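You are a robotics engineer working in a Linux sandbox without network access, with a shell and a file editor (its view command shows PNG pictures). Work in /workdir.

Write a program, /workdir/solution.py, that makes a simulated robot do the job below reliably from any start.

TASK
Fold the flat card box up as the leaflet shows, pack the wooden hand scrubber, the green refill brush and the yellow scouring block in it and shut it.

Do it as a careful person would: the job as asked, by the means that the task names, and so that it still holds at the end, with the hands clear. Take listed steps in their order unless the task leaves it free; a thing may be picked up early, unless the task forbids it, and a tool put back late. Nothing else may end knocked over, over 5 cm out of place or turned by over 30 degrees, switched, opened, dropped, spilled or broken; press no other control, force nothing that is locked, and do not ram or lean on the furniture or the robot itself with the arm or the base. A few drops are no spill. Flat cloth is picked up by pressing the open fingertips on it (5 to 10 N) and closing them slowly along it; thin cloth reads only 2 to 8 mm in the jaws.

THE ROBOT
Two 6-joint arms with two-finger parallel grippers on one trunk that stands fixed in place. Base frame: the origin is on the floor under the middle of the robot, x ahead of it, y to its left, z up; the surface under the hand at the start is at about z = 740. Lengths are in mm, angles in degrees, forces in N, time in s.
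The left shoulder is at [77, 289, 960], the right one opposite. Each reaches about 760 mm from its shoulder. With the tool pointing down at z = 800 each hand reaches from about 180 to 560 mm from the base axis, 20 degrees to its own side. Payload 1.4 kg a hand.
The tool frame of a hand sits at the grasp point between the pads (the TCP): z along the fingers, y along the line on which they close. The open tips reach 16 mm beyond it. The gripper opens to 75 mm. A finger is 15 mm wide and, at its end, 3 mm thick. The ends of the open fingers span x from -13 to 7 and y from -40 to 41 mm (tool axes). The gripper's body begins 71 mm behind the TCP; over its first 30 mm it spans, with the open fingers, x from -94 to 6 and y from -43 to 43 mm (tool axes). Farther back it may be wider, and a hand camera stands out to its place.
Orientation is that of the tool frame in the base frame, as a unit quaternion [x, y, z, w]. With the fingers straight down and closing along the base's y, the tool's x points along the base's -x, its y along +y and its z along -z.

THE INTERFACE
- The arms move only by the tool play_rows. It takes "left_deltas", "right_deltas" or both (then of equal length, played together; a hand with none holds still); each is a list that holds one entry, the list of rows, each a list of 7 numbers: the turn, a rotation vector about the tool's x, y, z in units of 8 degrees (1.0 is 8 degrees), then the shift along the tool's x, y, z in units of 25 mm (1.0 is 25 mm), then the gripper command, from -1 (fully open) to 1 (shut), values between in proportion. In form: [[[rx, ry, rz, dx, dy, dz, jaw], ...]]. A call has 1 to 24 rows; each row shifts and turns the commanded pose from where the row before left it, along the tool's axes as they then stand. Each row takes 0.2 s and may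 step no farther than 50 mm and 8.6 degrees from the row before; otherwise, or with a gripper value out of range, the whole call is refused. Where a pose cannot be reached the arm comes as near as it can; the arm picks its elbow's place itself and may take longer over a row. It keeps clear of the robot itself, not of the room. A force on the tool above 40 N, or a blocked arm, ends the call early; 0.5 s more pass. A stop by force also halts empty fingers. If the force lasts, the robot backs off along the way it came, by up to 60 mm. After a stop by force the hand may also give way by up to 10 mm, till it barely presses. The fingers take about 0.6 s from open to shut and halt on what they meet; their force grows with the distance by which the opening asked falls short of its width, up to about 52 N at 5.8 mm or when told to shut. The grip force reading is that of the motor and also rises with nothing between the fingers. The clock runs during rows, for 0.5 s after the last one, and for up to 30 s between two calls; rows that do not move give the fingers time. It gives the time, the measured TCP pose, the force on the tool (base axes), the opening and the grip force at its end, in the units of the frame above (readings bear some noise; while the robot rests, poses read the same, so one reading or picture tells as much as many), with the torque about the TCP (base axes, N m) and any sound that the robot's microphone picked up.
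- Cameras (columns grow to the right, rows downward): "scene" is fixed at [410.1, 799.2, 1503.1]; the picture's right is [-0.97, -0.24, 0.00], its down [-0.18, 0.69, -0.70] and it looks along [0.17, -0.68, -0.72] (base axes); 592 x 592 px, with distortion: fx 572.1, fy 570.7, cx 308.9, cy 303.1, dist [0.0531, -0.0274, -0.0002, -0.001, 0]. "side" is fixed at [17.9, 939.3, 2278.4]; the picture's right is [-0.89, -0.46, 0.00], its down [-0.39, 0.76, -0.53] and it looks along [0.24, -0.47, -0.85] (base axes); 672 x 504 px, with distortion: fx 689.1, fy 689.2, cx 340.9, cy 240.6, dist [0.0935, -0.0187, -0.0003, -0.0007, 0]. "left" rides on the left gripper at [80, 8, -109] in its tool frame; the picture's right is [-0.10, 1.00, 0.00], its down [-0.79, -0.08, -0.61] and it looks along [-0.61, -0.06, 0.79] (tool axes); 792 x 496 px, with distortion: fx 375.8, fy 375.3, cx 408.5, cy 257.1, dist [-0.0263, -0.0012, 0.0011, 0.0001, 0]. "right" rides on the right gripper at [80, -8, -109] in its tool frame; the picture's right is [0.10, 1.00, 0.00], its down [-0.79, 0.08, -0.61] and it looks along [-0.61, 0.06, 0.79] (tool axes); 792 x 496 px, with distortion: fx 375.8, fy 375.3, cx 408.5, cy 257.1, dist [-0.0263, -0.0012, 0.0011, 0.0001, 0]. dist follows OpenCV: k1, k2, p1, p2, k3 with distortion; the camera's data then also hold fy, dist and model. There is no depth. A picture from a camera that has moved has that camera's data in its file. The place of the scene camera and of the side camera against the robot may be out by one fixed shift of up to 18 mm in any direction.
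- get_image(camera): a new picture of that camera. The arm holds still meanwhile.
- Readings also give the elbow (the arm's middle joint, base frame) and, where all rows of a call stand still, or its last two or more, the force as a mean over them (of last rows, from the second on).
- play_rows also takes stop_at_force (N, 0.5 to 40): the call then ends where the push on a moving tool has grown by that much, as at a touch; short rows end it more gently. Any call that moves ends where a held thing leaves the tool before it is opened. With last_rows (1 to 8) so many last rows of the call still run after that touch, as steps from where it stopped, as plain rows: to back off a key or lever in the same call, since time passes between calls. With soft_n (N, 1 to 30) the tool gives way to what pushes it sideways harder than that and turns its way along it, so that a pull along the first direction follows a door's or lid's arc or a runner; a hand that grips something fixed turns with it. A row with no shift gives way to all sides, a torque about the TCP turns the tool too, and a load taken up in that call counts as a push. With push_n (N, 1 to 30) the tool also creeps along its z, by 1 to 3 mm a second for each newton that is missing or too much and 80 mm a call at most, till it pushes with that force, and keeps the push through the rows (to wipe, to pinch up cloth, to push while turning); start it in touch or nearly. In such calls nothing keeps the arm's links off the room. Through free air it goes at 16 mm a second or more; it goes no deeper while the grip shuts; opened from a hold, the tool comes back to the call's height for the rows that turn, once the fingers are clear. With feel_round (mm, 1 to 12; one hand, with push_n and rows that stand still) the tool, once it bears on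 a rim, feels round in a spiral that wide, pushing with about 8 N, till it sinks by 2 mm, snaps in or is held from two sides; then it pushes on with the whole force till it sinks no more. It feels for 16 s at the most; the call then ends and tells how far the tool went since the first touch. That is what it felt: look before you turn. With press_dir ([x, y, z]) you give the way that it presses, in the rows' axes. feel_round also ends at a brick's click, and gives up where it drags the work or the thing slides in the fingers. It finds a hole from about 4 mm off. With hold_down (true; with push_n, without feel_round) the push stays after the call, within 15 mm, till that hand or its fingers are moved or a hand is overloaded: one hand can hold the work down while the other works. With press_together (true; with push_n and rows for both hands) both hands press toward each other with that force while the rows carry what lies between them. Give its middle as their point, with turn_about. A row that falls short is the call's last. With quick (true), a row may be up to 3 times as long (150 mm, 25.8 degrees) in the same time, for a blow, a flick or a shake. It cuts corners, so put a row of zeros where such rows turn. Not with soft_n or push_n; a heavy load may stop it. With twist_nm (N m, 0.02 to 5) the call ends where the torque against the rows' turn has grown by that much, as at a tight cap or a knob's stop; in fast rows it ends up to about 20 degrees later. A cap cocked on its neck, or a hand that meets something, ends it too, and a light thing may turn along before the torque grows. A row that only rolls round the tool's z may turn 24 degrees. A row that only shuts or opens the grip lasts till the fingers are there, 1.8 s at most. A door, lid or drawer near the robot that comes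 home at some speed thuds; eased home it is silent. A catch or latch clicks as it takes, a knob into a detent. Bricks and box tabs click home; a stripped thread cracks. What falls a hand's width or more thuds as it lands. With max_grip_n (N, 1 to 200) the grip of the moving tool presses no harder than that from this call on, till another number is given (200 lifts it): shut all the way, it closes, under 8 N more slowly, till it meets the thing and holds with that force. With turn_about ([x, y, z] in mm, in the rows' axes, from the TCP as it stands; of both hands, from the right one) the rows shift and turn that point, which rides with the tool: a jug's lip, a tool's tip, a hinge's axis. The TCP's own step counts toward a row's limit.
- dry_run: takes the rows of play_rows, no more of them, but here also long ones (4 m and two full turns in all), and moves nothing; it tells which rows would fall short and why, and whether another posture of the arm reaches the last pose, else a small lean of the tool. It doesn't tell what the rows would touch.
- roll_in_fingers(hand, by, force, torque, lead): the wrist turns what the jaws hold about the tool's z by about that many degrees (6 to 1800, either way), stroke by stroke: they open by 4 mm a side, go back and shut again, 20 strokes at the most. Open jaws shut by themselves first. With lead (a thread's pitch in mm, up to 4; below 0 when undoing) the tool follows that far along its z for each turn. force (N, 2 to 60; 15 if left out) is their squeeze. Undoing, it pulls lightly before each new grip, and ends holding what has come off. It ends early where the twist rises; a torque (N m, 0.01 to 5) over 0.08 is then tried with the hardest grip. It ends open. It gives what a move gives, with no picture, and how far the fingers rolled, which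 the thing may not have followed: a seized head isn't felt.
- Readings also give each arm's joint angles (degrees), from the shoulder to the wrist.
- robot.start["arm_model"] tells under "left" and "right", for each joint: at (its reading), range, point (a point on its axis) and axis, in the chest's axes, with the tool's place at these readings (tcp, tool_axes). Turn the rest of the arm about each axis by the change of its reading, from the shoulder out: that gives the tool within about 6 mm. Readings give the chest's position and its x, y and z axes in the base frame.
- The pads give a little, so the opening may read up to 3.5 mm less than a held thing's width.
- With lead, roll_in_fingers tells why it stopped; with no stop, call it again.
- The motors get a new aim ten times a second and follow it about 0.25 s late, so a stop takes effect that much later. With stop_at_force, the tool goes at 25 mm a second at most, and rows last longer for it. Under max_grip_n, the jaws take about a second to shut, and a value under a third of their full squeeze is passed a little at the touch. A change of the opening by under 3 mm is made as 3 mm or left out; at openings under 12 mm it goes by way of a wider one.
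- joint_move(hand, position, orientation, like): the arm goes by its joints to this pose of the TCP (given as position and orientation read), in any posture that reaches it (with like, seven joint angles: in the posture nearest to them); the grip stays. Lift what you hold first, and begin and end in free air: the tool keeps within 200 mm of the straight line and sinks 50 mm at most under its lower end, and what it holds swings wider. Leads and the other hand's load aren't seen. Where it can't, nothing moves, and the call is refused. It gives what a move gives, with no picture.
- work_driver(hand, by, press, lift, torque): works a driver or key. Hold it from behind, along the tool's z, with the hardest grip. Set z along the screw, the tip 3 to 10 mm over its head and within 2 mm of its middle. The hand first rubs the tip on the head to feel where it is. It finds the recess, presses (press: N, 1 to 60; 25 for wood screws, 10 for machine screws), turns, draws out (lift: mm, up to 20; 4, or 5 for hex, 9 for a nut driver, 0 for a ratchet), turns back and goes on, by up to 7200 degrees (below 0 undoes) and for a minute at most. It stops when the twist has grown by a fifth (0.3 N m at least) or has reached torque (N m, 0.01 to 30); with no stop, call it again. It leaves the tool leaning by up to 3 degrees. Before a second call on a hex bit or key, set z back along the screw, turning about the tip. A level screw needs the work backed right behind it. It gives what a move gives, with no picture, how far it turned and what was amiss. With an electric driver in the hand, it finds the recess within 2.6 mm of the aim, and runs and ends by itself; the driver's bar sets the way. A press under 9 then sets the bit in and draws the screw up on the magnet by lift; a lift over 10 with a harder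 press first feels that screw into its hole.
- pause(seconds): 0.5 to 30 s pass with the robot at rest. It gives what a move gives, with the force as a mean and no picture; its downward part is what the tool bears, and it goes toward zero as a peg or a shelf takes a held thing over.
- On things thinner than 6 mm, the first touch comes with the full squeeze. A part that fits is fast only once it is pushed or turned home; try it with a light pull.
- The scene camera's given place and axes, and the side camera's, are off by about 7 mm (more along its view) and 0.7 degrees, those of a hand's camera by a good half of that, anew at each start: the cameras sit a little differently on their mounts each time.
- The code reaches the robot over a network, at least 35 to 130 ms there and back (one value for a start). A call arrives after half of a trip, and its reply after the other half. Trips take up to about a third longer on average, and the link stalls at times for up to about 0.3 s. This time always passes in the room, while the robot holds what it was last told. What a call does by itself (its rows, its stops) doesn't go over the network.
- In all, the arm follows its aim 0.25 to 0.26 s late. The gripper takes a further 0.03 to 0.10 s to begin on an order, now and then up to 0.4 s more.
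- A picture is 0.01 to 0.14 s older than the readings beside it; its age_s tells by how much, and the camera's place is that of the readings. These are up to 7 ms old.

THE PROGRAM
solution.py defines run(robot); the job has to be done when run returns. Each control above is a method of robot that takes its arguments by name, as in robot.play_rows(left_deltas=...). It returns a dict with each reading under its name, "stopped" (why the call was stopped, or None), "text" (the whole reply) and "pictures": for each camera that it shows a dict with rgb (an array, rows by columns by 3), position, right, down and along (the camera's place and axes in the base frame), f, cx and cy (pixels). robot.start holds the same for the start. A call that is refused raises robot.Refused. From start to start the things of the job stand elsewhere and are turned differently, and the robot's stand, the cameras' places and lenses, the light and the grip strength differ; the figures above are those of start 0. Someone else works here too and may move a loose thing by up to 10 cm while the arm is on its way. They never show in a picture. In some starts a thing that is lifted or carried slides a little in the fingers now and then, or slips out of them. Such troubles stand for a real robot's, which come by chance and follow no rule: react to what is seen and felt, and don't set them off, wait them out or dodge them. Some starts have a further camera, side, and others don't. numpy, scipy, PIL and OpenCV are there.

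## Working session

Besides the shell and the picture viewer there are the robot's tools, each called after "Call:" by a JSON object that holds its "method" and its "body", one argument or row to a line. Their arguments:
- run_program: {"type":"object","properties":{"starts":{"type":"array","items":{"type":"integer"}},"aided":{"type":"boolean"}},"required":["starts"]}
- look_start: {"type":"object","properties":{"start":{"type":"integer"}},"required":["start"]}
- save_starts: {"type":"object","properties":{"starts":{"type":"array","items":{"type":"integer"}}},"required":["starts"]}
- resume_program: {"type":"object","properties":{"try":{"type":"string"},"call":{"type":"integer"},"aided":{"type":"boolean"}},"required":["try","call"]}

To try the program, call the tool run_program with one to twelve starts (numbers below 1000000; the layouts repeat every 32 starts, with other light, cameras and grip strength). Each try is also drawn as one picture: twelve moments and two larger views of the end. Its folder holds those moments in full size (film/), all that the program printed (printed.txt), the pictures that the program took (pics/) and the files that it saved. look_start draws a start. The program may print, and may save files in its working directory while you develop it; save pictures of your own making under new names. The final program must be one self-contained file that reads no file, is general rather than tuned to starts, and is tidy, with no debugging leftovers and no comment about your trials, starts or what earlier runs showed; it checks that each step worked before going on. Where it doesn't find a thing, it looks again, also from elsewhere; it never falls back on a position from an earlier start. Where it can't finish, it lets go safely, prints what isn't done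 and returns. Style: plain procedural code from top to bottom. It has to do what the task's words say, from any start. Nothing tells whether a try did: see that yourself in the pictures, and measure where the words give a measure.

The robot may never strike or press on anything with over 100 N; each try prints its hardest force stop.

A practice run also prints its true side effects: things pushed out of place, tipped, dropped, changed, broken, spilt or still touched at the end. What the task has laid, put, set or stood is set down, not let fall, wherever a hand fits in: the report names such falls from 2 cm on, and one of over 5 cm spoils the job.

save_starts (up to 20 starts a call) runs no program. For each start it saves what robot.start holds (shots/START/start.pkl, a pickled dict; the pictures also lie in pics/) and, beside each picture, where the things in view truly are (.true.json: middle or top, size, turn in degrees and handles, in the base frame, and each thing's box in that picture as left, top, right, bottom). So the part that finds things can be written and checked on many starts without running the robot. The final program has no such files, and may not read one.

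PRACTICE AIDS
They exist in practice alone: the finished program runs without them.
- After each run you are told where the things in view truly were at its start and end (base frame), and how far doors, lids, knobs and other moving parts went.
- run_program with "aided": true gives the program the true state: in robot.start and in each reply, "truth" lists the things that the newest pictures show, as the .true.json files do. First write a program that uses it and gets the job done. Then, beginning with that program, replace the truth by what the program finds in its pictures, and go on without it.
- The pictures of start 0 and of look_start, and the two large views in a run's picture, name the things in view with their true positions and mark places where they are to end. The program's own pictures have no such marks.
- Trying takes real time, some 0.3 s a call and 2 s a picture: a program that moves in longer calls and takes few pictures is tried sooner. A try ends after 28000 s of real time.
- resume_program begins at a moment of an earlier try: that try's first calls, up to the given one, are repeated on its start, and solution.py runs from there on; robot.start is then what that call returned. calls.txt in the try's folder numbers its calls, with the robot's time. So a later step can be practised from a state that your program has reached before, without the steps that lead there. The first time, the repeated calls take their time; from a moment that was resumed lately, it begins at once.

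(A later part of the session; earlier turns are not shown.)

```bash
cd /workdir/dev; cat c_model.py d_fold.py
```

```text
# ---------------------------------------------------------------- the box
# Box frame: origin under the middle of the base, y toward the lid, z up. A panel has a parent, the
# direction in which it leaves its crease on the flat blank, the crease's distance and an outline.

CARD = 3.


def mirrored(half):
    return half + [(-x, y) for x, y in half[::-1]]


PANELS = {
    'base': (None, (0, 0), 0, mirrored([(96.5, -76.6), (96.5, 76.4)])),
    'front wall': ('base', (0, -1), 76.6, mirrored([(97, -129.8), (97, -76.6)])),
    'wall top': ('front wall', (0, -1), 129.8, mirrored([(94.5, -136.6), (94.5, -129.8)])),
    'inner wall': ('wall top', (0, -1), 136.6, mirrored([(93, -187.3), (94.3, -136.6)])),
    'back wall': ('base', (0, 1), 76.4, mirrored([(97, 76.4), (97, 129.3)])),
    'lid': ('back wall', (0, 1), 129.3, mirrored([(92, 129.3), (92, 272.2)])),
    'lid flap': ('lid', (0, 1), 272.2, mirrored([(88, 272.2), (77, 317)])),
}
for hand_name in HANDS:
    sx = -SIDE[hand_name]
    for part, parent, way, crease, outline in (
            ('side', 'base', (sx, 0), 96.5, [(96.5, -74), (150, -74), (150, 74), (96.5, 74)]),
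            ('front ear', hand_name + ' side', (0, -1), 73.2,
             [(100, -132), (139.5, -132), (148, -112.5), (148, -73.2), (100, -73.2)]),
            ('back ear', hand_name + ' side', (0, 1), 73.2,
             [(100, 73.2), (148, 73.2), (148, 112.5), (139.5, 132), (100, 132)]),
            ('lid wing', 'lid', (sx, 0), 92,
             [(92, 132), (103, 137), (115, 147), (126, 160), (133, 172), (137, 185), (137, 248), (92, 265)])):
        PANELS[hand_name + ' ' + part] = (parent, way, crease, [(sx * x, y) for x, y in outline[::sx]])


def box_pose(place=None):
    x, y, yaw = S['box'] if place is None else place
    return shift([x, y, TABLE]) @ rz(yaw)


def crease_frame(name):
    """On the flat blank: x out along the panel, z up, the crease along y."""
    _, (dx, dy), distance, _ = PANELS[name]
    return rz(atand(dy, dx)) @ shift([distance, 0, CARD / 2])


def panel_poses(angles):
    """For each panel, what carries it from the flat blank to its place in the box frame."""
    poses = {'base': np.eye(4)}
    for name, (parent, *_) in PANELS.items():
        if parent:
            C = crease_frame(name)
            poses[name] = poses[parent] @ C @ ry(-np.asarray(angles[name], float)) @ inv(C)
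    return poses


def hinge(name, angles=None):
    """The crease frame of a panel in the base frame, as its parent now stands."""
    return box_pose() @ panel_poses(angles or S['angles'])[PANELS[name][0]] @ crease_frame(name)


# ---------------------------------------------------------------- clearance (the arm as a set of balls)

FINGER_SECTIONS = [(15.5, -4.2, 6.8, 2.4), (-13, -26, 8.6, 7), (-29, -38.5, 9, 12), (-47, -62, 10, 19),
                   (-64, -94, 10, 27)]  # z, least x, most x, thickness
TIP_BALLS = 18  # the first balls are those of the fingers' ends


def finger_section(z):
    sections = np.array(FINGER_SECTIONS[::-1])
    return [np.interp(z, sections[:, 0], sections[:, i]) for i in (1, 2, 3)]


def tool_balls(h, gap):
    balls = []
    for z, n in ((12, 3), (0, 3), (-13, 3), (-28, 3), (-45, 4), (-63, 5)):
        x0, x1, thick = finger_section(z)
        r = thick / 2 + .5
        balls += [(x, s * (gap + thick) / 2, z, r) for x in np.linspace(x0 + r, x1 - r, n) for s in (1, -1)]
    balls += [(x, y, -87, 18) for x in (-78, -44, -10) for y in (-27, 0, 27)]
    balls += [(-44, 0, z, 31) for z in (-115, -145, -175)]
    balls += [(x, 0, -120, 8) for x in (0, 20, 40, 60)] + [(87, 8 * SIDE[h], -117, 18)]
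    return np.array(balls)


def arm_balls(h, q, gap):
    """Middles and radii."""
    F = links(h, q + S[h]['cal'][:6])
    parts = [(F[6], tool_balls(h, gap)), (F[4], [(64, 0, 0, 37)]), (F[3], [(0, 0, 0, 44)]),
             (F[2], [(0, 0, 0, 50)] + [(x, 0, 60, 38) for x in (40, 90, 140, 190)]),
             (F[1], [(0, 0, z, 42) for z in (70, 135, 200)])]
    middles = np.concatenate([apply(T, np.array(b)[:, :3]) for T, b in parts], -2)
    return middles + S[h]['cal'][6:9], np.concatenate([np.array(b)[:, 3] for _, b in parts])


def box_distance(points, angles, skip=()):
    least = np.full(points.shape[:-1], 1e3)
    for name, T in panel_poses(angles).items():
        if name not in skip:
            outline = np.array(PANELS[name][3])
            low, high = np.r_[outline.min(0), 0], np.r_[outline.max(0), CARD]
            X = apply(inv(box_pose() @ T), points)
            least = np.minimum(least, norm(X - np.clip(X, low, high)))
    return least


def plate_distance(points):
    """To the plate that carries the arms."""
    return np.hypot(np.maximum(points[..., 0] - 178, 0), np.maximum(np.abs(points[..., 2] - 853) - 45, 0))


def room_distance(points):
    return np.minimum(points[..., 2] - TABLE, plate_distance(points))


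def arm_distance(points, balls):
    middles, radii = balls
    squared = (points**2).sum(-1)[..., None] - 2 * points @ middles.T + (middles**2).sum(-1)
    return (np.sqrt(np.maximum(squared, 0)) - radii).min(-1)


def other_arm(h):
    return arm_balls(OTHER[h], S[OTHER[h]]['q'], S[OTHER[h]]['gap'])


def clearance(h, q, gap, angles, other, skip=(), tips=True):
    """Least distance of the arm from box, room and other arm; with tips False the fingers' ends may touch."""
    middles, radii = arm_balls(h, q, gap)
    near = np.minimum(box_distance(middles, angles, skip), room_distance(middles)) - radii
    if not tips:
        near = near[..., TIP_BALLS:]
    apart = (arm_distance(middles, other) - radii).min(-1) - 12 if other else 1e3
    return np.minimum(near.min(-1), apart)


def search(score, low, high):
    """The best set of parameters within bounds, and its score; score takes many sets at once."""
    rng = np.random.default_rng(0)
    low, high = np.array(low, float), np.array(high, float)
    X = rng.uniform(low, high, (500, len(low)))
    for spread in (.2, .12, .08, .05, .03, .02):
        best = X[np.argsort(-score(X))[:8]]
        X = np.vstack([best, np.clip(np.repeat(best, 15, 0) + rng.normal(0, spread, (120, len(low))) * (high - low),
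                                     low, high)])
    scores = score(X)
    return X[scores.argmax()], scores.max()


def merit(q, clear, wanted=12):
    """0 where the joints and the clearance leave enough to spare, about -1 where they leave nothing."""
    return np.minimum(margin(q) / 10 - 1, 0) + np.minimum(clear / wanted - 1, 0)


def sweep(q0, q1, speed):
    return np.linspace(q0, q1, int(np.abs(q1 - q0).max() / speed) + 2)[1:]


def travel(h, goal, gap=None):
    """Takes the arm through free air to these joint angles, by a detour where need be."""
    start, other = S[h]['q'], other_arm(h)
    gaps = {S[h]['gap'], S[h]['gap'] if gap is None else gap}
    rng = np.random.default_rng(0)

    def clear(q):
        return np.min([clearance(h, q, g, S['angles'], other) for g in gaps], 0)

    t = np.linspace(0, 1, 25)[:, None]
    wanted = np.minimum(np.minimum(clear(start) - 2 + 150 * t[:, 0], clear(goal) - 2 + 150 * t[::-1, 0]), 25)
    routes = [np.broadcast_to(start, (25, 6)) + t * (goal - start)]
    for size in (4, 8, 16, 30, 45):
        if (clear(routes[0]) >= wanted).all():
            break
        bends = rng.normal(0, size, (2, 60, 1, 6))
        tries = routes[0] + 6 * t * (1 - t) * (bends[0] * t + bends[1] * (1 - t))
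        tries = np.concatenate([routes[0][None], np.clip(tries, LIMITS[:, 0] + 2, LIMITS[:, 1] - 2)])
        length = norm(np.diff(tries, axis=1)).sum(1)
        routes = tries[np.argsort(length / 100 - np.minimum(clear(tries) - wanted, 0).min(1))]
    if (clear(routes[0]) - wanted).min() < -8:
        print('TRAVEL tight', h, (clear(routes[0]) - wanted).min())
    route = routes[0]
    along = np.r_[0, np.cumsum(np.abs(np.diff(route, axis=0)).max(1) + 1e-6)]
    n = int(along[-1] / 5) + 3
    at = along[-1] * (.6 * np.arange(1, n + 1) / n + .4 * sind(90 * np.arange(1, n + 1) / n)**2)
    follow(h, vec(*[np.interp(at, along, joint) for joint in route.T]), None if gap is None else [gap])


def park(h):
    travel(h, np.array([-30, 0, 95, 70, 90, 0.]))


# ---------------------------------------------------------------- planning a stroke

UP = np.array([0, 0, 1.])


def leaning(P):
    """Tool orientations from rows of (lean toward x, lean toward y, roll): where the wrist goes."""
    return turn(vec(-P[..., 1], P[..., 0], 0)) @ rz(P[..., 2]) @ DOWN


def backed(T, distance):
    return T @ shift([0, 0, -distance])


def with_angles(changes):
    return {**S['angles'], **changes}


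def face(name, angles, radius, along=0., off=0.):
    """A point of the base frame at a distance off from the outer face of a panel."""
    T = hinge(name, angles) @ ry(-np.asarray(angles[name], float))
    return apply(T @ shift(vec(radius, along, -CARD / 2 - np.asarray(off, float))), np.zeros(3))


def plan_stroke(h, poses, gaps, states, low, high, cost, skip=()):
    """The best parameters of a stroke. poses(P) gives the tool's pose at each of the box's states."""
    def score(P):
        q = joints(h, poses(P[:, None]))
        total = -cost(P) - 3 * (np.abs(np.diff(q, axis=1)).max((1, 2)) > 100)
        clear = [clearance(h, q[:, i], gap, angles, None, skip, False) for i, (gap, angles) in enumerate(zip(gaps, states))]
        return total + merit(q, np.transpose(clear), 5).min(1)

    return search(score, low, high)


def swept_balls(h, poses, gap, force=(0, 0, 0)):
    """The room that an arm takes in these poses, and where it is commanded to be to push with this force."""
    q = joints(h, poses).reshape(-1, 6)
    middles, radii = arm_balls(h, np.vstack([q, q + load_for(h, q, force)]), gap)
    return middles.reshape(-1, 3), np.tile(radii, len(middles))


def join(*balls):
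    return [np.concatenate(b) for b in zip(*balls)]


def lies_flat(name, angles):
    return name == 'base' or abs(angles[name]) < 5 and lies_flat(PANELS[name][0], angles)


def plan_hold(h, other, states, low, high, aim=(0, 0)):
    """A pose in which the shut fingertips press the card down, clear of the other arm and of the panels."""
    def poses(P):
        return box_pose() @ shift(vec(P[..., 3], P[..., 4], CARD)) @ leaning(P) @ shift(-TIP)

    def score(P):
        T = poses(P)
        q = joints(h, T)
        clear = np.min([clearance(h, q, 0, angles, None, tips=False) for angles in states]
                       + [box_distance(apply(T, TIP), angles, [n for n in PANELS if lies_flat(n, angles)]) - 6
                          for angles in states], 0)
        pressed = q + load_for(h, q, -24 * UP)
        middles, radii = arm_balls(h, np.array([q, pressed]), 0)
        clear = np.minimum(clear, (plate_distance(middles) - radii).min((0, 2)) - 5)
        apart = (arm_distance(middles, other) - radii).min((0, 2))
        J = np.swapaxes(jacobian(h, q, TIP), -1, -2)
        friction = norm(np.linalg.pinv(J)[:, :3].reshape(-1, 3, 6) @ np.diag(STIFFNESS * FRICTION))
        return (merit(q, np.minimum(clear, apart / 2)) + merit(joints(h, backed(T, 70)), 99) + merit(pressed, 99) / 2 - norm(friction) / 25 + .25
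                + np.minimum(apart / 60 - 1, 0) / 3 - (norm(P[:, :2]) / 100)**2 - (norm(P[:, 3:] - aim) / 300)**2)

    best, value = search(score, (-50, -50, -180, *low), (50, 50, 180, *high))
    print('hold', h, best.round(), round(value, 2))
    return poses(best), value


def hold(h, T, against=(0, 0, 0), force=20):
    travel(h, joints(h, backed(T, 70)), 0)
    go(h, backed(T, 6), exact=True)
    q = joints(h, T)
    load = load_for(h, q, -force * UP)
    felt = np.linalg.solve(jacobian(h, q, TIP).T, STIFFNESS * (load + np.clip(load, -FRICTION, FRICTION)))[:3]
    go(h, T, step=2, force=-force * min(1, 25 / norm(felt)) * UP)
    if norm(against):
        follow(h, [q], load=S[h]['load'] + load_for(h, q, against))
    hand, share = S[h], min(1, 28 / norm(S['reply'][h + '_wrist_force']))
    send(h, [hand['q'] + share * (hand['command'] - hand['q'])] * 2)
    print('felt', norm(felt).round(), round(share, 2), S['reply'][h + '_wrist_force'])
    S[h]['holds'] = T


def let_go(h):
    T = S[h].pop('holds')
    go(h, shift(4 * UP) @ T, step=2)
    go(h, backed(T, 70))


def ease_off(h, poses, gaps=None):
    follow(h, joints(h, poses), gaps, np.linspace(S[h]['load'], 0, len(poses) + 1)[1:])


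def pusher(name, points, tilt, lean, flip, reach):
    """Poses in which the jaws close across a panel's crease and a fingertip is at the points. The wrist tilts
    outward and leans along the crease; reach is the fingertip's distance outward from the middle of the jaws."""
    out, sign = hinge(name)[:3, 0], np.where(flip > 0, 1, -1)
    R = rz(atand(out[1], out[0])) @ ry(tilt) @ rx(lean) @ rz(-90 * sign) @ DOWN
    return shift(points) @ R @ shift(-TIP - vec(0, sign * reach, 0))


def pry(h, name, P, radius, along, push, height):
    """Raises a flat panel's edge: the outer finger bears on it and takes it along by friction."""
    out = hinge(name)[:3, 0]
    a = np.degrees(np.arcsin(np.r_[0, np.arange(3, height, 3.5)] / radius))
    poses = pusher(name, face(name, with_angles({name: a}), radius, along), P[0], P[1], P[2], 37.5)
    finger = TIP + [0, 37.5 * np.sign(out @ poses[0][:3, 1]), 0]
    travel(h, joints(h, shift(5 * out + 45 * UP) @ poses[0]), 75)
    show('hover', h, h, finger)
    poses = pusher(name, face(name, with_angles({name: a}), radius, along), P[0], P[1], P[2], 37.5)
    go(h, shift(5 * out + 5 * UP) @ poses[0], exact=True)
    go(h, shift(5 * out - 2 * UP) @ poses[0])
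    go(h, shift(-UP) @ poses[0], force=-push * out, point=finger)
    q = joints(h, poses[1:])
    follow(h, q, load=load_for(h, q, -push * out, finger))
    show('pried', h, h, finger, take=False)
    go(h, shift(30 * out) @ poses[-1], step=8)


def finger_points(gap):
    points = []
    for z in np.arange(15.5, -45, -2):
        x0, x1, thick = finger_section(z)
        points += [(x, s * y, z) for x in np.linspace(x0, x1, 4) for y in (gap / 2, gap / 2 + thick) for s in (1, -1)]
    return np.array(points)


def pushed_angle(name, T, points):
    """The angle to which these points of the tool, at pose T, push a panel from its outer face."""
    X = apply(inv(hinge(name)) @ T, points)
    r = np.hypot(X[:, 0], X[:, 2])
    outline = apply(inv(crease_frame(name)), np.c_[PANELS[name][3], np.zeros(len(PANELS[name][3]))])
    contour = outline[:, :2].astype(np.float32)
    on = [cv2.pointPolygonTest(contour, (float(a), float(b)), False) >= 0 for a, b in zip(r, X[:, 1])]
    angles = (atand(X[:, 2], X[:, 0]) + 90) % 360 - 90 + atand(CARD / 2, r)
    return angles[on].max() if any(on) else 0


# ---------------------------------------------------------------- the sides

def side_poses(name, P, a):
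    """The parameters: tilt while prying, lean, which finger, place along the crease, tilt while pushing."""
    points = face(name, with_angles({name: a}), np.interp(a, [-8, 3, 45], [62, 51, 42]), P[..., 3], .5)
    points[..., 2] = np.maximum(points[..., 2], TABLE + 3)
    return pusher(name, points, P[..., 4], P[..., 1], P[..., 2], 17)


def plan_side(h, name):
    a = np.array([0, 40, -8, 90, 150.])
    states = [with_angles({name: max(v, 0)}) for v in a]

    def poses(P):
        edge = face(name, with_angles({name: a[:2]}), 53.5, P[..., 3])
        return np.concatenate([pusher(name, edge, P[..., 0], P[..., 1], P[..., 2], 37.5), side_poses(name, P, a[2:])], -3)

    P, value = plan_stroke(h, poses, (75, 75, 34, 34, 34), states, (6, -30, -1, -25, 25), (16, 30, 1, 25, 45),
                           lambda P: (((P - [8, 0, 0, 0, 38]) / [30, 70, 99, 100, 50])**2).sum(1))
    out = hinge(name)[:3, 0]
    work = join(swept_balls(h, poses(P)[:2], 75, -12 * out), swept_balls(h, poses(P)[3:], 34, -5 * out - 6 * UP))
    T, held = plan_hold(OTHER[h], work, states[::2], (-75, -55), (75, 55))
    print(name, h, P.round(), round(value, 2))
    return value + held, h, P, T


def fold_side(h, name, P, goal):
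    if S['angles'][name] < 15:
        pry(h, name, P, 53.5, P[3], 10, 36)
        aim = -8.
        go(h, shift(12 * UP) @ side_poses(name, P, aim), gap=34)
    else:
        aim = S['angles'][name] - 22
        travel(h, joints(h, backed(side_poses(name, P, aim), 50)), 34)
    go(h, side_poses(name, P, aim), exact=True)
    finger = TIP + [0, 17 * np.sign(P[2]), 0]
    show('under', h, h, finger, take=False)
    points = finger_points(34)
    points = points[points[:, 1] * finger[1] > 0]
    for _ in range(15):
        step = min(goal - aim, 20 if aim < 100 else 10)
        force = servo(h, side_poses(name, P, aim + step * np.array([.25, .5, .75, 1])), most=14, point=finger)
        aim += step
        got = pushed_angle(name, true_pose(h), points)
        print(' [%.0f %.0f %.0fN]' % (aim, got, force), end='')
        if got > goal - 2:
            break
    show('over', h, h, finger, take=False)
    ease_off(h, side_poses(name, P, np.linspace(aim, 70, 9)))
    set_gap(h, 60)
    go(h, backed(true_pose(h), 50))
    S['angles'][name] = 85


# ---------------------------------------------------------------- the ears

def ear_poses(name, P, a):
    """The shut fingertips go round low down. The parameters are the tool's leans and roll, at 0 and at 155."""
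    low = apply(inv(crease_frame(name)), apply(crease_frame(PANELS[name][0]), [6, 0, 0]))[1]
    points = face(name, with_angles({name: a}), 47, low, 4)
    points[..., 2] = TABLE + 8
    late = np.clip(np.asarray(a) / 155, 0, 1)[..., None]
    return shift(points) @ leaning(P[..., :3] * (1 - late) + (P[..., 3:] + P[..., :3] * [0, 0, 1]) * late) @ shift(-TIP)


def plan_ear(h, name):
    """The fingers must meet the ear at its lower edge: higher up they would push the side over instead."""
    a = np.array([-30, 0, 30, 55, 110, 155.])
    x0, x1, thick = finger_section(-29)
    corners = [(x, y, -29) for x in (x0, x1) for y in (-thick, thick)]

    def cost(P):
        spare = -apply(inv(hinge(name) @ ry(-a)) @ ear_poses(name, P[:, None], a), corners)[..., 2].max(2)
        return np.maximum([4, 11, 10, 5, -8, -2] - spare, 0).max(1) / 10 + ((P / [120, 120, 999, 90, 90, 400])**2).sum(1)

    P, value = plan_stroke(h, lambda P: ear_poses(name, P, a), [0] * 6, [S['angles']] * 6, (-45, -45, -180, -40, -40, -120),
                           (45, 45, 180, 40, 40, 120), cost, [name])
    normals = face(name, with_angles({name: a}), 0, 0, -1) - face(name, with_angles({name: a}), 0)
    work = swept_balls(h, ear_poses(name, P, a), 0, 4 * normals)
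    T, held = plan_hold(OTHER[h], work, [with_angles({name: v}) for v in a[1::2]], (-70, -120), (70, 160))
    print(name, h, P.round(), round(value, 2))
    return value + held, h, P, T


def fold_ear(h, name, P, goal):
    a = np.linspace(S['angles'][name] - 20, goal, 31)
    path = ear_poses(name, P, a)
    travel(h, joints(h, backed(path[0], 60)), 0)
    go(h, path[0], exact=True)
    for i in range(1, 31, 5):
        servo(h, path[i:i + 5], most=6)
    show('over', h, h, take=False)
    ease_off(h, ear_poses(name, P, np.linspace(goal, 60, 14)))
    go(h, backed(true_pose(h), 60))
    S['angles'][name] = 83


# ---------------------------------------------------------------- the front wall

ROLL = np.array([  # front wall, both creases of its top, fingertip from the inner wall's crease, tilt, opening
    (-3, 0, 59, 38, 0), (1, 0, 46, 38, 0), (20, 8, 40, 38, 0), (45, 16, 36, 35, 0), (70, 26, 34, 33, 24),
    (88, 34, 33, 35, 55), (90, 60, 30, 42, 51), (90, 80, 30, 36, 46), (90, 100, 30, 25, 42), (90, 130, 30, 10, 34),
    (90, 160, 30, 0, 22), (90, 180, 33, 0, 14)], float)
FRONT = ('front wall', 'wall top', 'inner wall')


def roll_state(k):
    wall, top, radius, tilt, gap = [np.interp(k, np.arange(len(ROLL)), column) for column in ROLL.T]
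    return with_angles(dict(zip(FRONT, (wall, top / 2, top / 2)))), radius, tilt, gap


def roll_poses(P, k):
    """The inner finger pushes the inner wall up and over, while the outer one comes to back the front wall.
    The parameters: tilt while prying, lean, which finger, place along the crease."""
    angles, radius, tilt, gap = roll_state(k)
    points = face('inner wall', angles, radius, P[..., 3], 1.5)
    points[..., 2] = np.maximum(points[..., 2], TABLE + 4)
    return pusher('front wall', points, tilt, P[..., 1], P[..., 2], -gap / 2)


def plan_front(h, name):
    k = np.array([0, 3, 5, 7, 9, 11])
    states = [S['angles']] + [roll_state(v)[0] for v in k]

    def poses(P):
        edge = face(name, with_angles({name: [0]}), 110.7, P[..., 3])
        return np.concatenate([pusher(name, edge, P[..., 0], P[..., 1], P[..., 2], 37.5), roll_poses(P, k)], -3)

    P, value = plan_stroke(h, poses, [75, *ROLL[k, 4]], states, (6, -30, -1, -18), (16, 30, 1, 18),
                           lambda P: (((P - [8, 0, 0, 0]) / [30, 70, 99, 60])**2).sum(1), FRONT)
    work = swept_balls(h, poses(P), 50, -5 * hinge(name)[:3, 0] - 2 * UP)
    T, held = plan_hold(OTHER[h], work, states[::2], (-70, 0), (70, 55), (0, 15))
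    print(name, h, P.round(), round(value, 2))
    return value + held, h, P, T


def fold_front(h, name, P, _):
    pry(h, name, P, 110.7, P[3], 10, 45)
    go(h, shift(25 * UP) @ roll_poses(P, 0), gap=0)
    go(h, roll_poses(P, 0), exact=True)
    show('under', h, h, take=False)
    for k in range(len(ROLL) - 1):
        steps = k + np.array([.25, .5, .75, 1])
        force = servo(h, roll_poses(P, steps), roll_state(steps)[3], most=9)
        show('k%d %.0fN gap %.0f' % (k + 1, force, S['reply'][h + '_finger_gap']), h, h, take=False)
    follow(h, joints(h, roll_poses(P, [len(ROLL) - 1])))
    set_gap(h, 5)
    print(S['reply']['text'])
    show('squeezed', h, h, take=False)
    set_gap(h, 30)
    go(h, backed(true_pose(h), 60))


# ---------------------------------------------------------------- moving the box by a wall

def pinch_poses(name, angles, place, P):
    """The fingers on both faces of a standing wall. The parameters: place along it, lean along it, which way round."""
    wall = box_pose(place) @ panel_poses(angles)[name] @ crease_frame(name)
    return wall @ shift(vec(32, P[..., 0], 0)) @ rz(P[..., 1] - 90) @ rx(90) @ rz(180 * (P[..., 2] > 0)) @ shift(-TIP)


def carry(places, walls):
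    """Slides the box through these places."""
    plans = []
    for h in HANDS:
        for name in walls:
            def score(P):
                q = np.stack([joints(h, pinch_poses(name, S['angles'], place, P)) for place in places[::3] + places[-1:]])
                clear = clearance(h, q[0], 30, S['angles'], None, [name], False)
                middles, radii = arm_balls(h, q, 3)
                clear = np.minimum(clear, (room_distance(middles) - radii).min((0, 2)))
                return (merit(q, clear).min(0) - 3 * (np.abs(np.diff(q, axis=0)).max((0, 2)) > 100)
                        - (P[:, 0] / 150)**2 - (P[:, 1] / 70)**2)
            plans.append((*search(score, (-50, -35, -1), (50, 35, 1)), h, name))
    P, value, h, name = max(plans, key=lambda plan: plan[1])
    print('carry', h, name, P.round(), round(value, 2))
    path = np.array([pinch_poses(name, S['angles'], place, P) for place in places])
    travel(h, joints(h, backed(path[0], 55)), 40)
    go(h, path[0], exact=True)
    set_gap(h, 0)
    print('gap', S['reply'][h + '_finger_gap'])
    follow(h, joints(h, shift(2 * UP) @ path))
    go(h, path[-1], exact=True)
    S['box'] = np.array(places[-1])
    set_gap(h, 30)
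    go(h, backed(path[-1], 55))
    park(h)
```

```bash
cd /workdir/dev; cat harness.py ex.py e14.py b.sh pr.sh ck.sh off.py mock.py sheet.py
```

```text
import os, pickle
np.set_printoptions(suppress=True, linewidth=200, precision=1)
import builtins
def print(*a,**k):
    if os.getcwd()=='/tmp/mock': return builtins.print(*a,**k)
    with open('log.txt','a') as f: builtins.print(*a,**k,file=f)
def snap(cam):
    g=S['robot'].get_image(camera=cam); S['truth']={t['name']:t for t in g.get('truth',[])}
    return g['pictures'][cam]
def checkpoint(name):
    r=S['robot'].pause(seconds=.5); read(r)
    pickle.dump({k:v for k,v in S.items() if k not in('robot','reply')},open(f'ck_{name}.pkl','wb')); print('CHECKPOINT',name,r['t'])
def restore(robot,path):
    S.update(pickle.load(open('/workdir/runs/'+path,'rb'))); S['robot']=robot
    for h in HANDS:
        H=S[h]
        if 'qc' in H: H['command']=H.pop('qc'); H['gap']=(1-H.pop('jaw'))*37.5; H['load']=H.get('load',0)+np.zeros(6)
    S.setdefault('angles',{n:0. for n in PANELS})
    if type(robot).__name__=='Mock': robot.mock_sync(S)
    read(robot.start)
SHORT={'left side':'LS','right side':'RS','left front ear':'LF','right front ear':'RF','left back ear':'LB','right back ear':'RB','front wall':'FW','wall top':'WT','inner wall':'IW','back wall':'BW','lid':'LID','lid flap':'FL','left lid wing':'LW','right lid wing':'RW'}
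def show(tag,h=None,cam='scene',tip=TIP,take=True):
    o=tag
    if cam:
        pic=snap(cam); T=S['truth']
        k=len([f for f in os.listdir('.') if f.startswith('s') and f.endswith('.png')])
        cv2.imwrite('s%02d_%s.png'%(k,tag.replace(' ','_')),pic['rgb'][...,::-1])
        b=T.get('flat card box')
        if b: o+=' box %s %s t%s'%([int(v) for v in b['centre']],b['yaw'],b['tilt'])
        now={n:T['flat card box '+n]['now'] for n in SHORT if 'flat card box '+n in T}
        o+=' '+' '.join('%s=%.0f'%(SHORT[n],v) for n,v in now.items() if abs(v)>.9)
        if take and type(S['robot']).__name__!='Mock': 
            S['angles'].update(now)
            if b and b['tilt']<2 and (norm(np.array(b['centre'][:2])-S['box'][:2])>1.8 or abs(wrap(b['yaw']-S['box'][2]))>.9): S['box']=np.array([*b['centre'][:2],b['yaw']]); o+=' MOVED'
    if h: o+=' tip %s F %s'%(apply(inv(box_pose())@true_pose(h),tip).round(1),(box_pose()[:3,:3].T@np.array(S['reply'][h+'_wrist_force'])).round(1))
    print(o)

def step(plan, act, name, goal, hands=HANDS, **k):
    _, h, P, T = max((plan(h, name, **k) for h in hands), key=lambda p: p[0])
    print('==', name, h, round(_, 2))
    hold(OTHER[h], T, hinge(name)[:3, 0] * 2.5 * (name.endswith('side') or name == 'front wall')); show('held', cam=OTHER[h]); act(h, name, P, goal); show('done', h, h)
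    park(h); let_go(OTHER[h]); park(OTHER[h])


def run(robot):
    restore(robot, '028_start12/ck_ears.pkl')
    for h in HANDS: step(plan_side, fold_side, h + ' side', 93, [h])
    carry(list(np.linspace(S['box'], [430, 110, -50], 14)), ['left side', 'right side']); show('carried'); checkpoint('turned')
    step(plan_front, fold_front, 'front wall', 0)
    show('front'); checkpoint('front')
#!/bin/bash
./mk.sh a_geom.py b_move.py c_model.py d_fold.py harness.py ex.py $1
#!/bin/bash
# newest run's prints, shortened
d=$(ls -d /workdir/runs/${1:-}*|tail -1); grep -vE '^\s+(~|\^|File "<|File "/opt)' $d/log.txt | grep -E "${2:-.}" | cut -c1-${3:-230}
#!/bin/bash
# list checkpoints of a run with call numbers
d=$(ls -d /workdir/runs/$1*|head -1); grep CHECKPOINT $d/log.txt | while read a n t; do echo "$d ck_$n call $(awk -v t=$t '$2==t{print $1}' $d/calls.txt|tail -1)"; done
import pickle,sys,time
exec(''.join(open('/workdir/dev/'+f).read() for f in ('a_geom.py','b_move.py','c_model.py','d_fold.py')))
np.set_printoptions(suppress=True,precision=1,linewidth=200)
for h in HANDS: S[h]=dict(cal=np.zeros(12),q=np.array([-30,0,95,70,90,0.]),gap=0,load=np.zeros(6))
S['angles']={n:0. for n in PANELS}; S['box']=np.array([400,105,-95.])
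import sys,pickle,os,numpy as np
from scipy.spatial.transform import Rotation as Rot
class Mock:
    class Refused(Exception): pass
    def __init__(s,n,g):
        s.g=g; s.start=pickle.load(open(f'/workdir/shots/{n}/start.pkl','rb')); s.r=dict(s.start); s.n=0; s.rows=0
        from vlib import truth
        s.T=list(truth(n).values()); s.start['truth']=s.T; s.c={}
        for h in g['HANDS']:
            s.c[h]=g['shift'](s.r[h+'_position']); s.c[h][:3,:3]=Rot.from_quat(s.r[h+'_orientation']).as_matrix()
        s.q={h:g['ik'](h,s.c[h]) for h in s.c}
    def play_rows(s,**k):
        g=s.g; s.r=dict(s.r); s.n+=1; s.r['stopped']=None
        for h in s.c:
            for row in k.get(h+'_deltas',[[]])[0]:
                row=np.array(row); s.rows+=1; assert np.linalg.norm(row[3:6])<=2 and np.linalg.norm(row[:3])*8<=8.6 and abs(row[6])<=1
                s.c[h]=s.c[h]@g['shift'](row[3:6]*25)@g['turn'](row[:3]*8); q=g['ik'](h,s.c[h])
                if g['margin'](q)<0.01: print('MOCK: limit',h,q.round())
                s.q[h]=np.clip(s.q[h],q-g['FRICTION'],q+g['FRICTION']); s.r[h+'_finger_gap']=(1-row[6])*37.5
            T=g['fk'](h,s.q[h])
            s.r[h+'_position']=list(T[:3,3]);s.r[h+'_orientation']=list(Rot.from_matrix(T[:3,:3]).as_quat());s.r[h+'_joint angles']=list(np.insert(s.q[h],2,0))
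        return s.r
    def mock_sync(s,S):
        for h in s.c: s.c[h]=s.g['fk'](h,S[h]['command']); s.q[h]=S[h]['q']
        s.start=s.play_rows()
    def pause(s,seconds): return s.r
    def get_image(s,camera): return dict(pictures=s.start['pictures'],truth=s.T)
if __name__=='__main__':
    os.makedirs('/tmp/mock',exist_ok=True); os.chdir('/tmp/mock'); os.system('rm -f s*.png'); g={}; exec(open('/workdir/solution.py').read(),g); m=Mock(int(sys.argv[1]),g); g['run'](m); print('calls',m.n,'rows',m.rows)
import sys,glob,cv2,numpy as np
# usage: sheet.py run pattern [cols] [cellw] [x0 y0 x1 y1]
d=sorted(glob.glob('/workdir/runs/%s*'%sys.argv[1]))[0]; F=[]
for p in sys.argv[2].split(','): F+=sorted(glob.glob(d+'/'+p+'*.png'))
cols=int(sys.argv[3]) if len(sys.argv)>3 else 3; w=int(sys.argv[4]) if len(sys.argv)>4 else 520
ims=[]
for f in F:
    im=cv2.imread(f)
    if len(sys.argv)>5: x0,y0,x1,y1=map(int,sys.argv[5:9]); im=im[y0:y1,x0:x1]
    im=(255*(im/255.)**.75).astype(np.uint8); im=cv2.resize(im,(w,int(im.shape[0]*w/im.shape[1])),interpolation=cv2.INTER_CUBIC if w>im.shape[1] else cv2.INTER_AREA)
    cv2.putText(im,f.split('/')[-1][:-4],(4,16),0,.55,(0,255,255),1,cv2.LINE_AA); ims.append(im)
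h=max(i.shape[0] for i in ims); W=np.zeros((h*((len(ims)+cols-1)//cols),w*min(cols,len(ims)),3),np.uint8)
for k,im in enumerate(ims): W[k//cols*h:k//cols*h+im.shape[0],k%cols*w:k%cols*w+w]=im
cv2.imwrite('/tmp/a.png',W)
```

Call:
{"method": "resume_program", "body": {
  "try": "028_start12",
  "call": 309,
  "aided": true
}}

```text
start 12: the program crashed; ended at 727 s after 104 calls; force stops 0; side effects: order box is still touched; picture: runs/029_start12/film.png
truly, at the start (base frame, mm): flat card box middle [370.0, 119.0, 741.0], turned -96.0 degrees; wooden hand scrubber middle [410.0, -338.0, 754.0], turned 14.0 degrees; flat card box inside top [372.0, 119.0, 743.0], turned -96.0 degrees; green refill brush middle [397.0, -254.0, 754.0], turned -170.0 degrees; yellow scouring block middle [379.0, -171.0, 754.0], turned 7.0 degrees; flat card box right front ear middle [255.0, 7.0, 741.0], turned to -0.0 degrees (shut 90.0, open 0.0); flat card box front wall middle [267.0, 130.0, 741.0], turned to -0.0 degrees (shut 90.0, open 0.0); flat card box right side middle [357.0, -3.0, 741.0], turned to 0.0 degrees (shut 90.0, open 0.0); flat card box wall top middle [237.0, 133.0, 741.0], turned to -0.0 degrees (shut 90.0, open 0.0); flat card box inner wall middle [208.0, 136.0, 741.0], turned to -0.0 degrees (shut 90.0, open 0.0); flat card box right back ear middle [459.0, -14.0, 741.0], turned to 0.0 degrees (shut 90.0, open 0.0); grey order tray middle [395.0, -254.0, 746.0], turned 10.0 degrees; flat card box left front ear middle [281.0, 252.0, 741.0], turned to -0.0 degrees (shut 90.0, open 0.0); flat card box back wall middle [473.0, 108.0, 741.0], turned to -0.0 degrees (shut 90.0, open 0.0); flat card box left side middle [383.0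, 242.0, 741.0], turned to 0.0 degrees (shut 90.0, open 0.0); flat card box left back ear middle [485.0, 231.0, 741.0], turned to 0.0 degrees (shut 90.0, open 0.0)
truly, at the end (base frame, mm): flat card box middle [431.0, 114.0, 741.0], turned -50.0 degrees; wooden hand scrubber middle [410.0, -338.0, 754.0], turned 14.0 degrees; flat card box inside top [432.0, 115.0, 743.0], turned -50.0 degrees; green refill brush middle [397.0, -254.0, 754.0], turned -170.0 degrees; yellow scouring block middle [379.0, -171.0, 754.0], turned 7.0 degrees; flat card box inner wall middle [305.0, 10.0, 742.0], turned to -0.0 degrees (shut 90.0, open 0.0); flat card box back wall middle [510.0, 180.0, 742.0], turned to 0.0 degrees (shut 90.0, open 0.0); flat card box right back ear middle [532.0, 108.0, 770.0], turned to 87.1 degrees (shut 90.0, open 0.0); flat card box left back ear middle [443.0, 213.0, 769.0], turned to 89.9 degrees (shut 90.0, open 0.0); flat card box wall top middle [328.0, 29.0, 742.0], turned to -0.0 degrees (shut 90.0, open 0.0); flat card box right side middle [493.0, 38.0, 768.0], turned to 85.6 degrees (shut 90.0, open 0.0); flat card box left side middle [368.0, 189.0, 768.0], turned to 87.3 degrees (shut 90.0, open 0.0); flat card box front wall middle [351.0, 48.0, 742.0], turned to 0.0 degrees (shut 90.0, open 0.0); flat card box right front ear middle [416.0, 12.0, 770.0], turned to 84.1 degrees (shut 90.0, open 0.0); flat card box left front ear middle [328.0, 119.0, 769.0], turned to 85.0 degrees (shut 90.0, open 0.0); flat card box lid middle [586.0, 242.0, 742.0], turned to -0.0 degrees (shut 90.0, open 0.0)
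truly, parts that move: flat card box right front ear turns from 90 (shut) to 0 (open) degrees: -0 at the start, -21.2 to 156.1 on the way, 84.1 at the end; flat card box front wall turns from 90 (shut) to 0 (open) degrees: -0 at the start, -0 to 0.1 on the way, 0 at the end; flat card box right side turns from 90 (shut) to 0 (open) degrees: 0 at the start, 0 to 144.2 on the way, 85.6 at the end; flat card box wall top turns from 90 (shut) to 0 (open) degrees: -0 at the start, -0 to -0 on the way, -0 at the end; flat card box inner wall turns from 90 (shut) to 0 (open) degrees: -0 at the start, -0 to -0 on the way, -0 at the end; flat card box right back ear turns from 90 (shut) to 0 (open) degrees: 0 at the start, -21.2 to 161.5 on the way, 87.1 at the end; flat card box left front ear turns from 90 (shut) to 0 (open) degrees: -0 at the start, -32.7 to 157.8 on the way, 85 at the end; flat card box back wall turns from 90 (shut) to 0 (open) degrees: -0 at the start, -0.4 to 0.4 on the way, 0 at the end
Traceback (most recent call last):
  File "solution.py", line 865, in run
    step(plan_front, fold_front, 'front wall', 0)
    ~~~~^^^^^^^^^^^^^^^^^^^^^^^^^^^^^^^^^^^^^^^^^
  File "solution.py", line 857, in step
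    hold(OTHER[h], T, hinge(name)[:3, 0] * 2.5 * (name.endswith('side') or name == 'front wall')); show('held', cam=OTHER[h]); act(h, name, P, goal); show('done', h, h)
                                                                                                                               ~~~^^^^^^^^^^^^^^^^^^
  File "solution.py", line 767, in fold_front
    go(h, shift(25 * UP) @ roll_poses(P, 0), gap=0)
    ~~^^^^^^^^^^^^^^^^^^^^^^^^^^^^^^^^^^^^^^^^^^^^^
  File "solution.py", line 272, in go
    follow(h, path, None if gap is None else [gap], load)
    ~~~~~~^^^^^^^^^^^^^^^^^^^^^^^^^^^^^^^^^^^^^^^^^^^^^^^
  File "solution.py", line 247, in follow
    send(h, commands + commands[-1:] * tail, gaps)
    ~~~~^^^^^^^^^^^^^^^^^^^^^^^^^^^^^^^^^^^^^^^^^^
  File "solution.py", line 229, in send
    raise Setback(f'the {h} arm was held up')
<run_path>.Setback: the right arm was held up
```

```bash
cd /workdir/dev; ./pr.sh 029 . 260; ./ck.sh 029; ls ../runs/029_start12
```

```text
hold right [ 21. -22.  76.  46.   5.] -0.28
left side left [ 8. -0.  0.  1. 38.] -0.0
== left side left -0.28
felt 25.0 1 [-3.4, -5.0, 26.7]
held box [401, 105, 741] -96.0 t0 LS=73 RS=72 LF=85 RF=84 LB=90 RB=87
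under box [401, 106, 741] -96.0 t0 LS=73 RS=72 LF=85 RF=84 LB=90 RB=87 tip [-124.6   -0.    32.7] F [ 0.4 -1.9 -1.7]
 [71 70 3N] [91 90 6N] [93 92 6N]over box [401, 106, 741] -96.0 t0 LS=91 RS=72 LF=85 RF=84 LB=90 RB=87 tip [-96.2  -0.8  43.7] F [-1.2  3.1 -1. ]
done box [401, 106, 741] -96.0 t0 LS=88 RS=72 LF=85 RF=84 LB=90 RB=87 tip [-132.9   -5.    87.9] F [-0.1 -0.7 -2.8]
hold left [-24. -18. -21. -36. -13.] -0.43
right side right [ 8.  0. -1. -1. 38.] -0.0
== right side right -0.43
felt 27.0 0.85 [-8.3, 6.7, 28.0]
held box [402, 107, 741] -96.0 t0 LS=88 RS=72 LF=85 RF=84 LB=90 RB=87 MOVED
under box [402, 106, 741] -96.0 t0 LS=88 RS=72 LF=85 RF=84 LB=90 RB=87 tip [124.   -1.2  32.2] F [-0.6 -0.4 -2.2]
 [70 68 2N] [90 88 3N] [93 93 1N]over box [402, 106, 741] -96.0 t0 LS=88 RS=90 LF=85 RF=84 LB=90 RB=87 tip [96.2 -0.5 43.4] F [-0.7  3.4 -0.9]
done box [402, 106, 741] -96.0 t0 LS=88 RS=86 LF=85 RF=84 LB=90 RB=87 tip [129.8  -5.2  86.1] F [-1.7  4.  -1.1]
carry left left side [-0. -0.  1.] -0.0
gap 2.0
carried box [431, 115, 742] -50.0 t0 LS=87 LF=85 LB=90 MOVED
CHECKPOINT turned 682.8
hold right [  17.  -49. -163.  -15.    4.] -3.64
front wall left [ 8. -5. -0. 18.] -3.33
hold left [-23.   8.  66.  16.  28.] -0.48
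front wall right [ 10. -30.   1.  10.] -0.37
== front wall right -0.85
felt 25.0 1 [-1.2, 5.2, 26.8]
held box [431, 115, 741] -50.0 t0 LS=87 RS=86 LF=85 RF=84 LB=90 RB=87
hover box [431, 115, 741] -50.0 t0 LS=87 RS=86 LF=85 RF=84 LB=90 RB=87 tip [   7.9 -194.2   41.7] F [0.9 0.3 2.4]
pried box [431, 114, 741] -50.0 t0 LS=87 RS=86 LF=85 RF=84 LB=90 RB=87 tip [ 11.6 -90.3  73.3] F [-0.7 -0.2 -2.3]
STOP None ["right hand out of reach, approached as far as the arm can: row 5 (row 5: the arm would meet the robot's body; short by 7.0 mm and 2.0 degrees)"]
/workdir/runs/029_start12 ck_turned call 390
calls.txt
ck_turned.pkl
film
film.png
log.txt
pics
printed.txt
s00_held.png
s01_under.png
s02_over.png
s03_done.png
s04_held.png
s05_under.png
s06_over.png
s07_done.png
s08_carried.png
s09_held.png
s10_hover.png
s11_pried.png
solution.py
```

```bash
cd /workdir/dev; python3 sheet.py 029 s09,s10,s11 2 780; cat ../runs/029_start12/calls.txt | tail -12
```

```text
402 709.9 s play_rows
403 710.9 s play_rows
404 711.9 s play_rows
405 712.9 s play_rows
406 714.0 s play_rows
407 715.8 s play_rows
408 719.2 s play_rows
409 719.2 s get_image
410 723.5 s play_rows
411 725.0 s play_rows
412 725.9 s joint_move
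413 726.7 s joint_move
```

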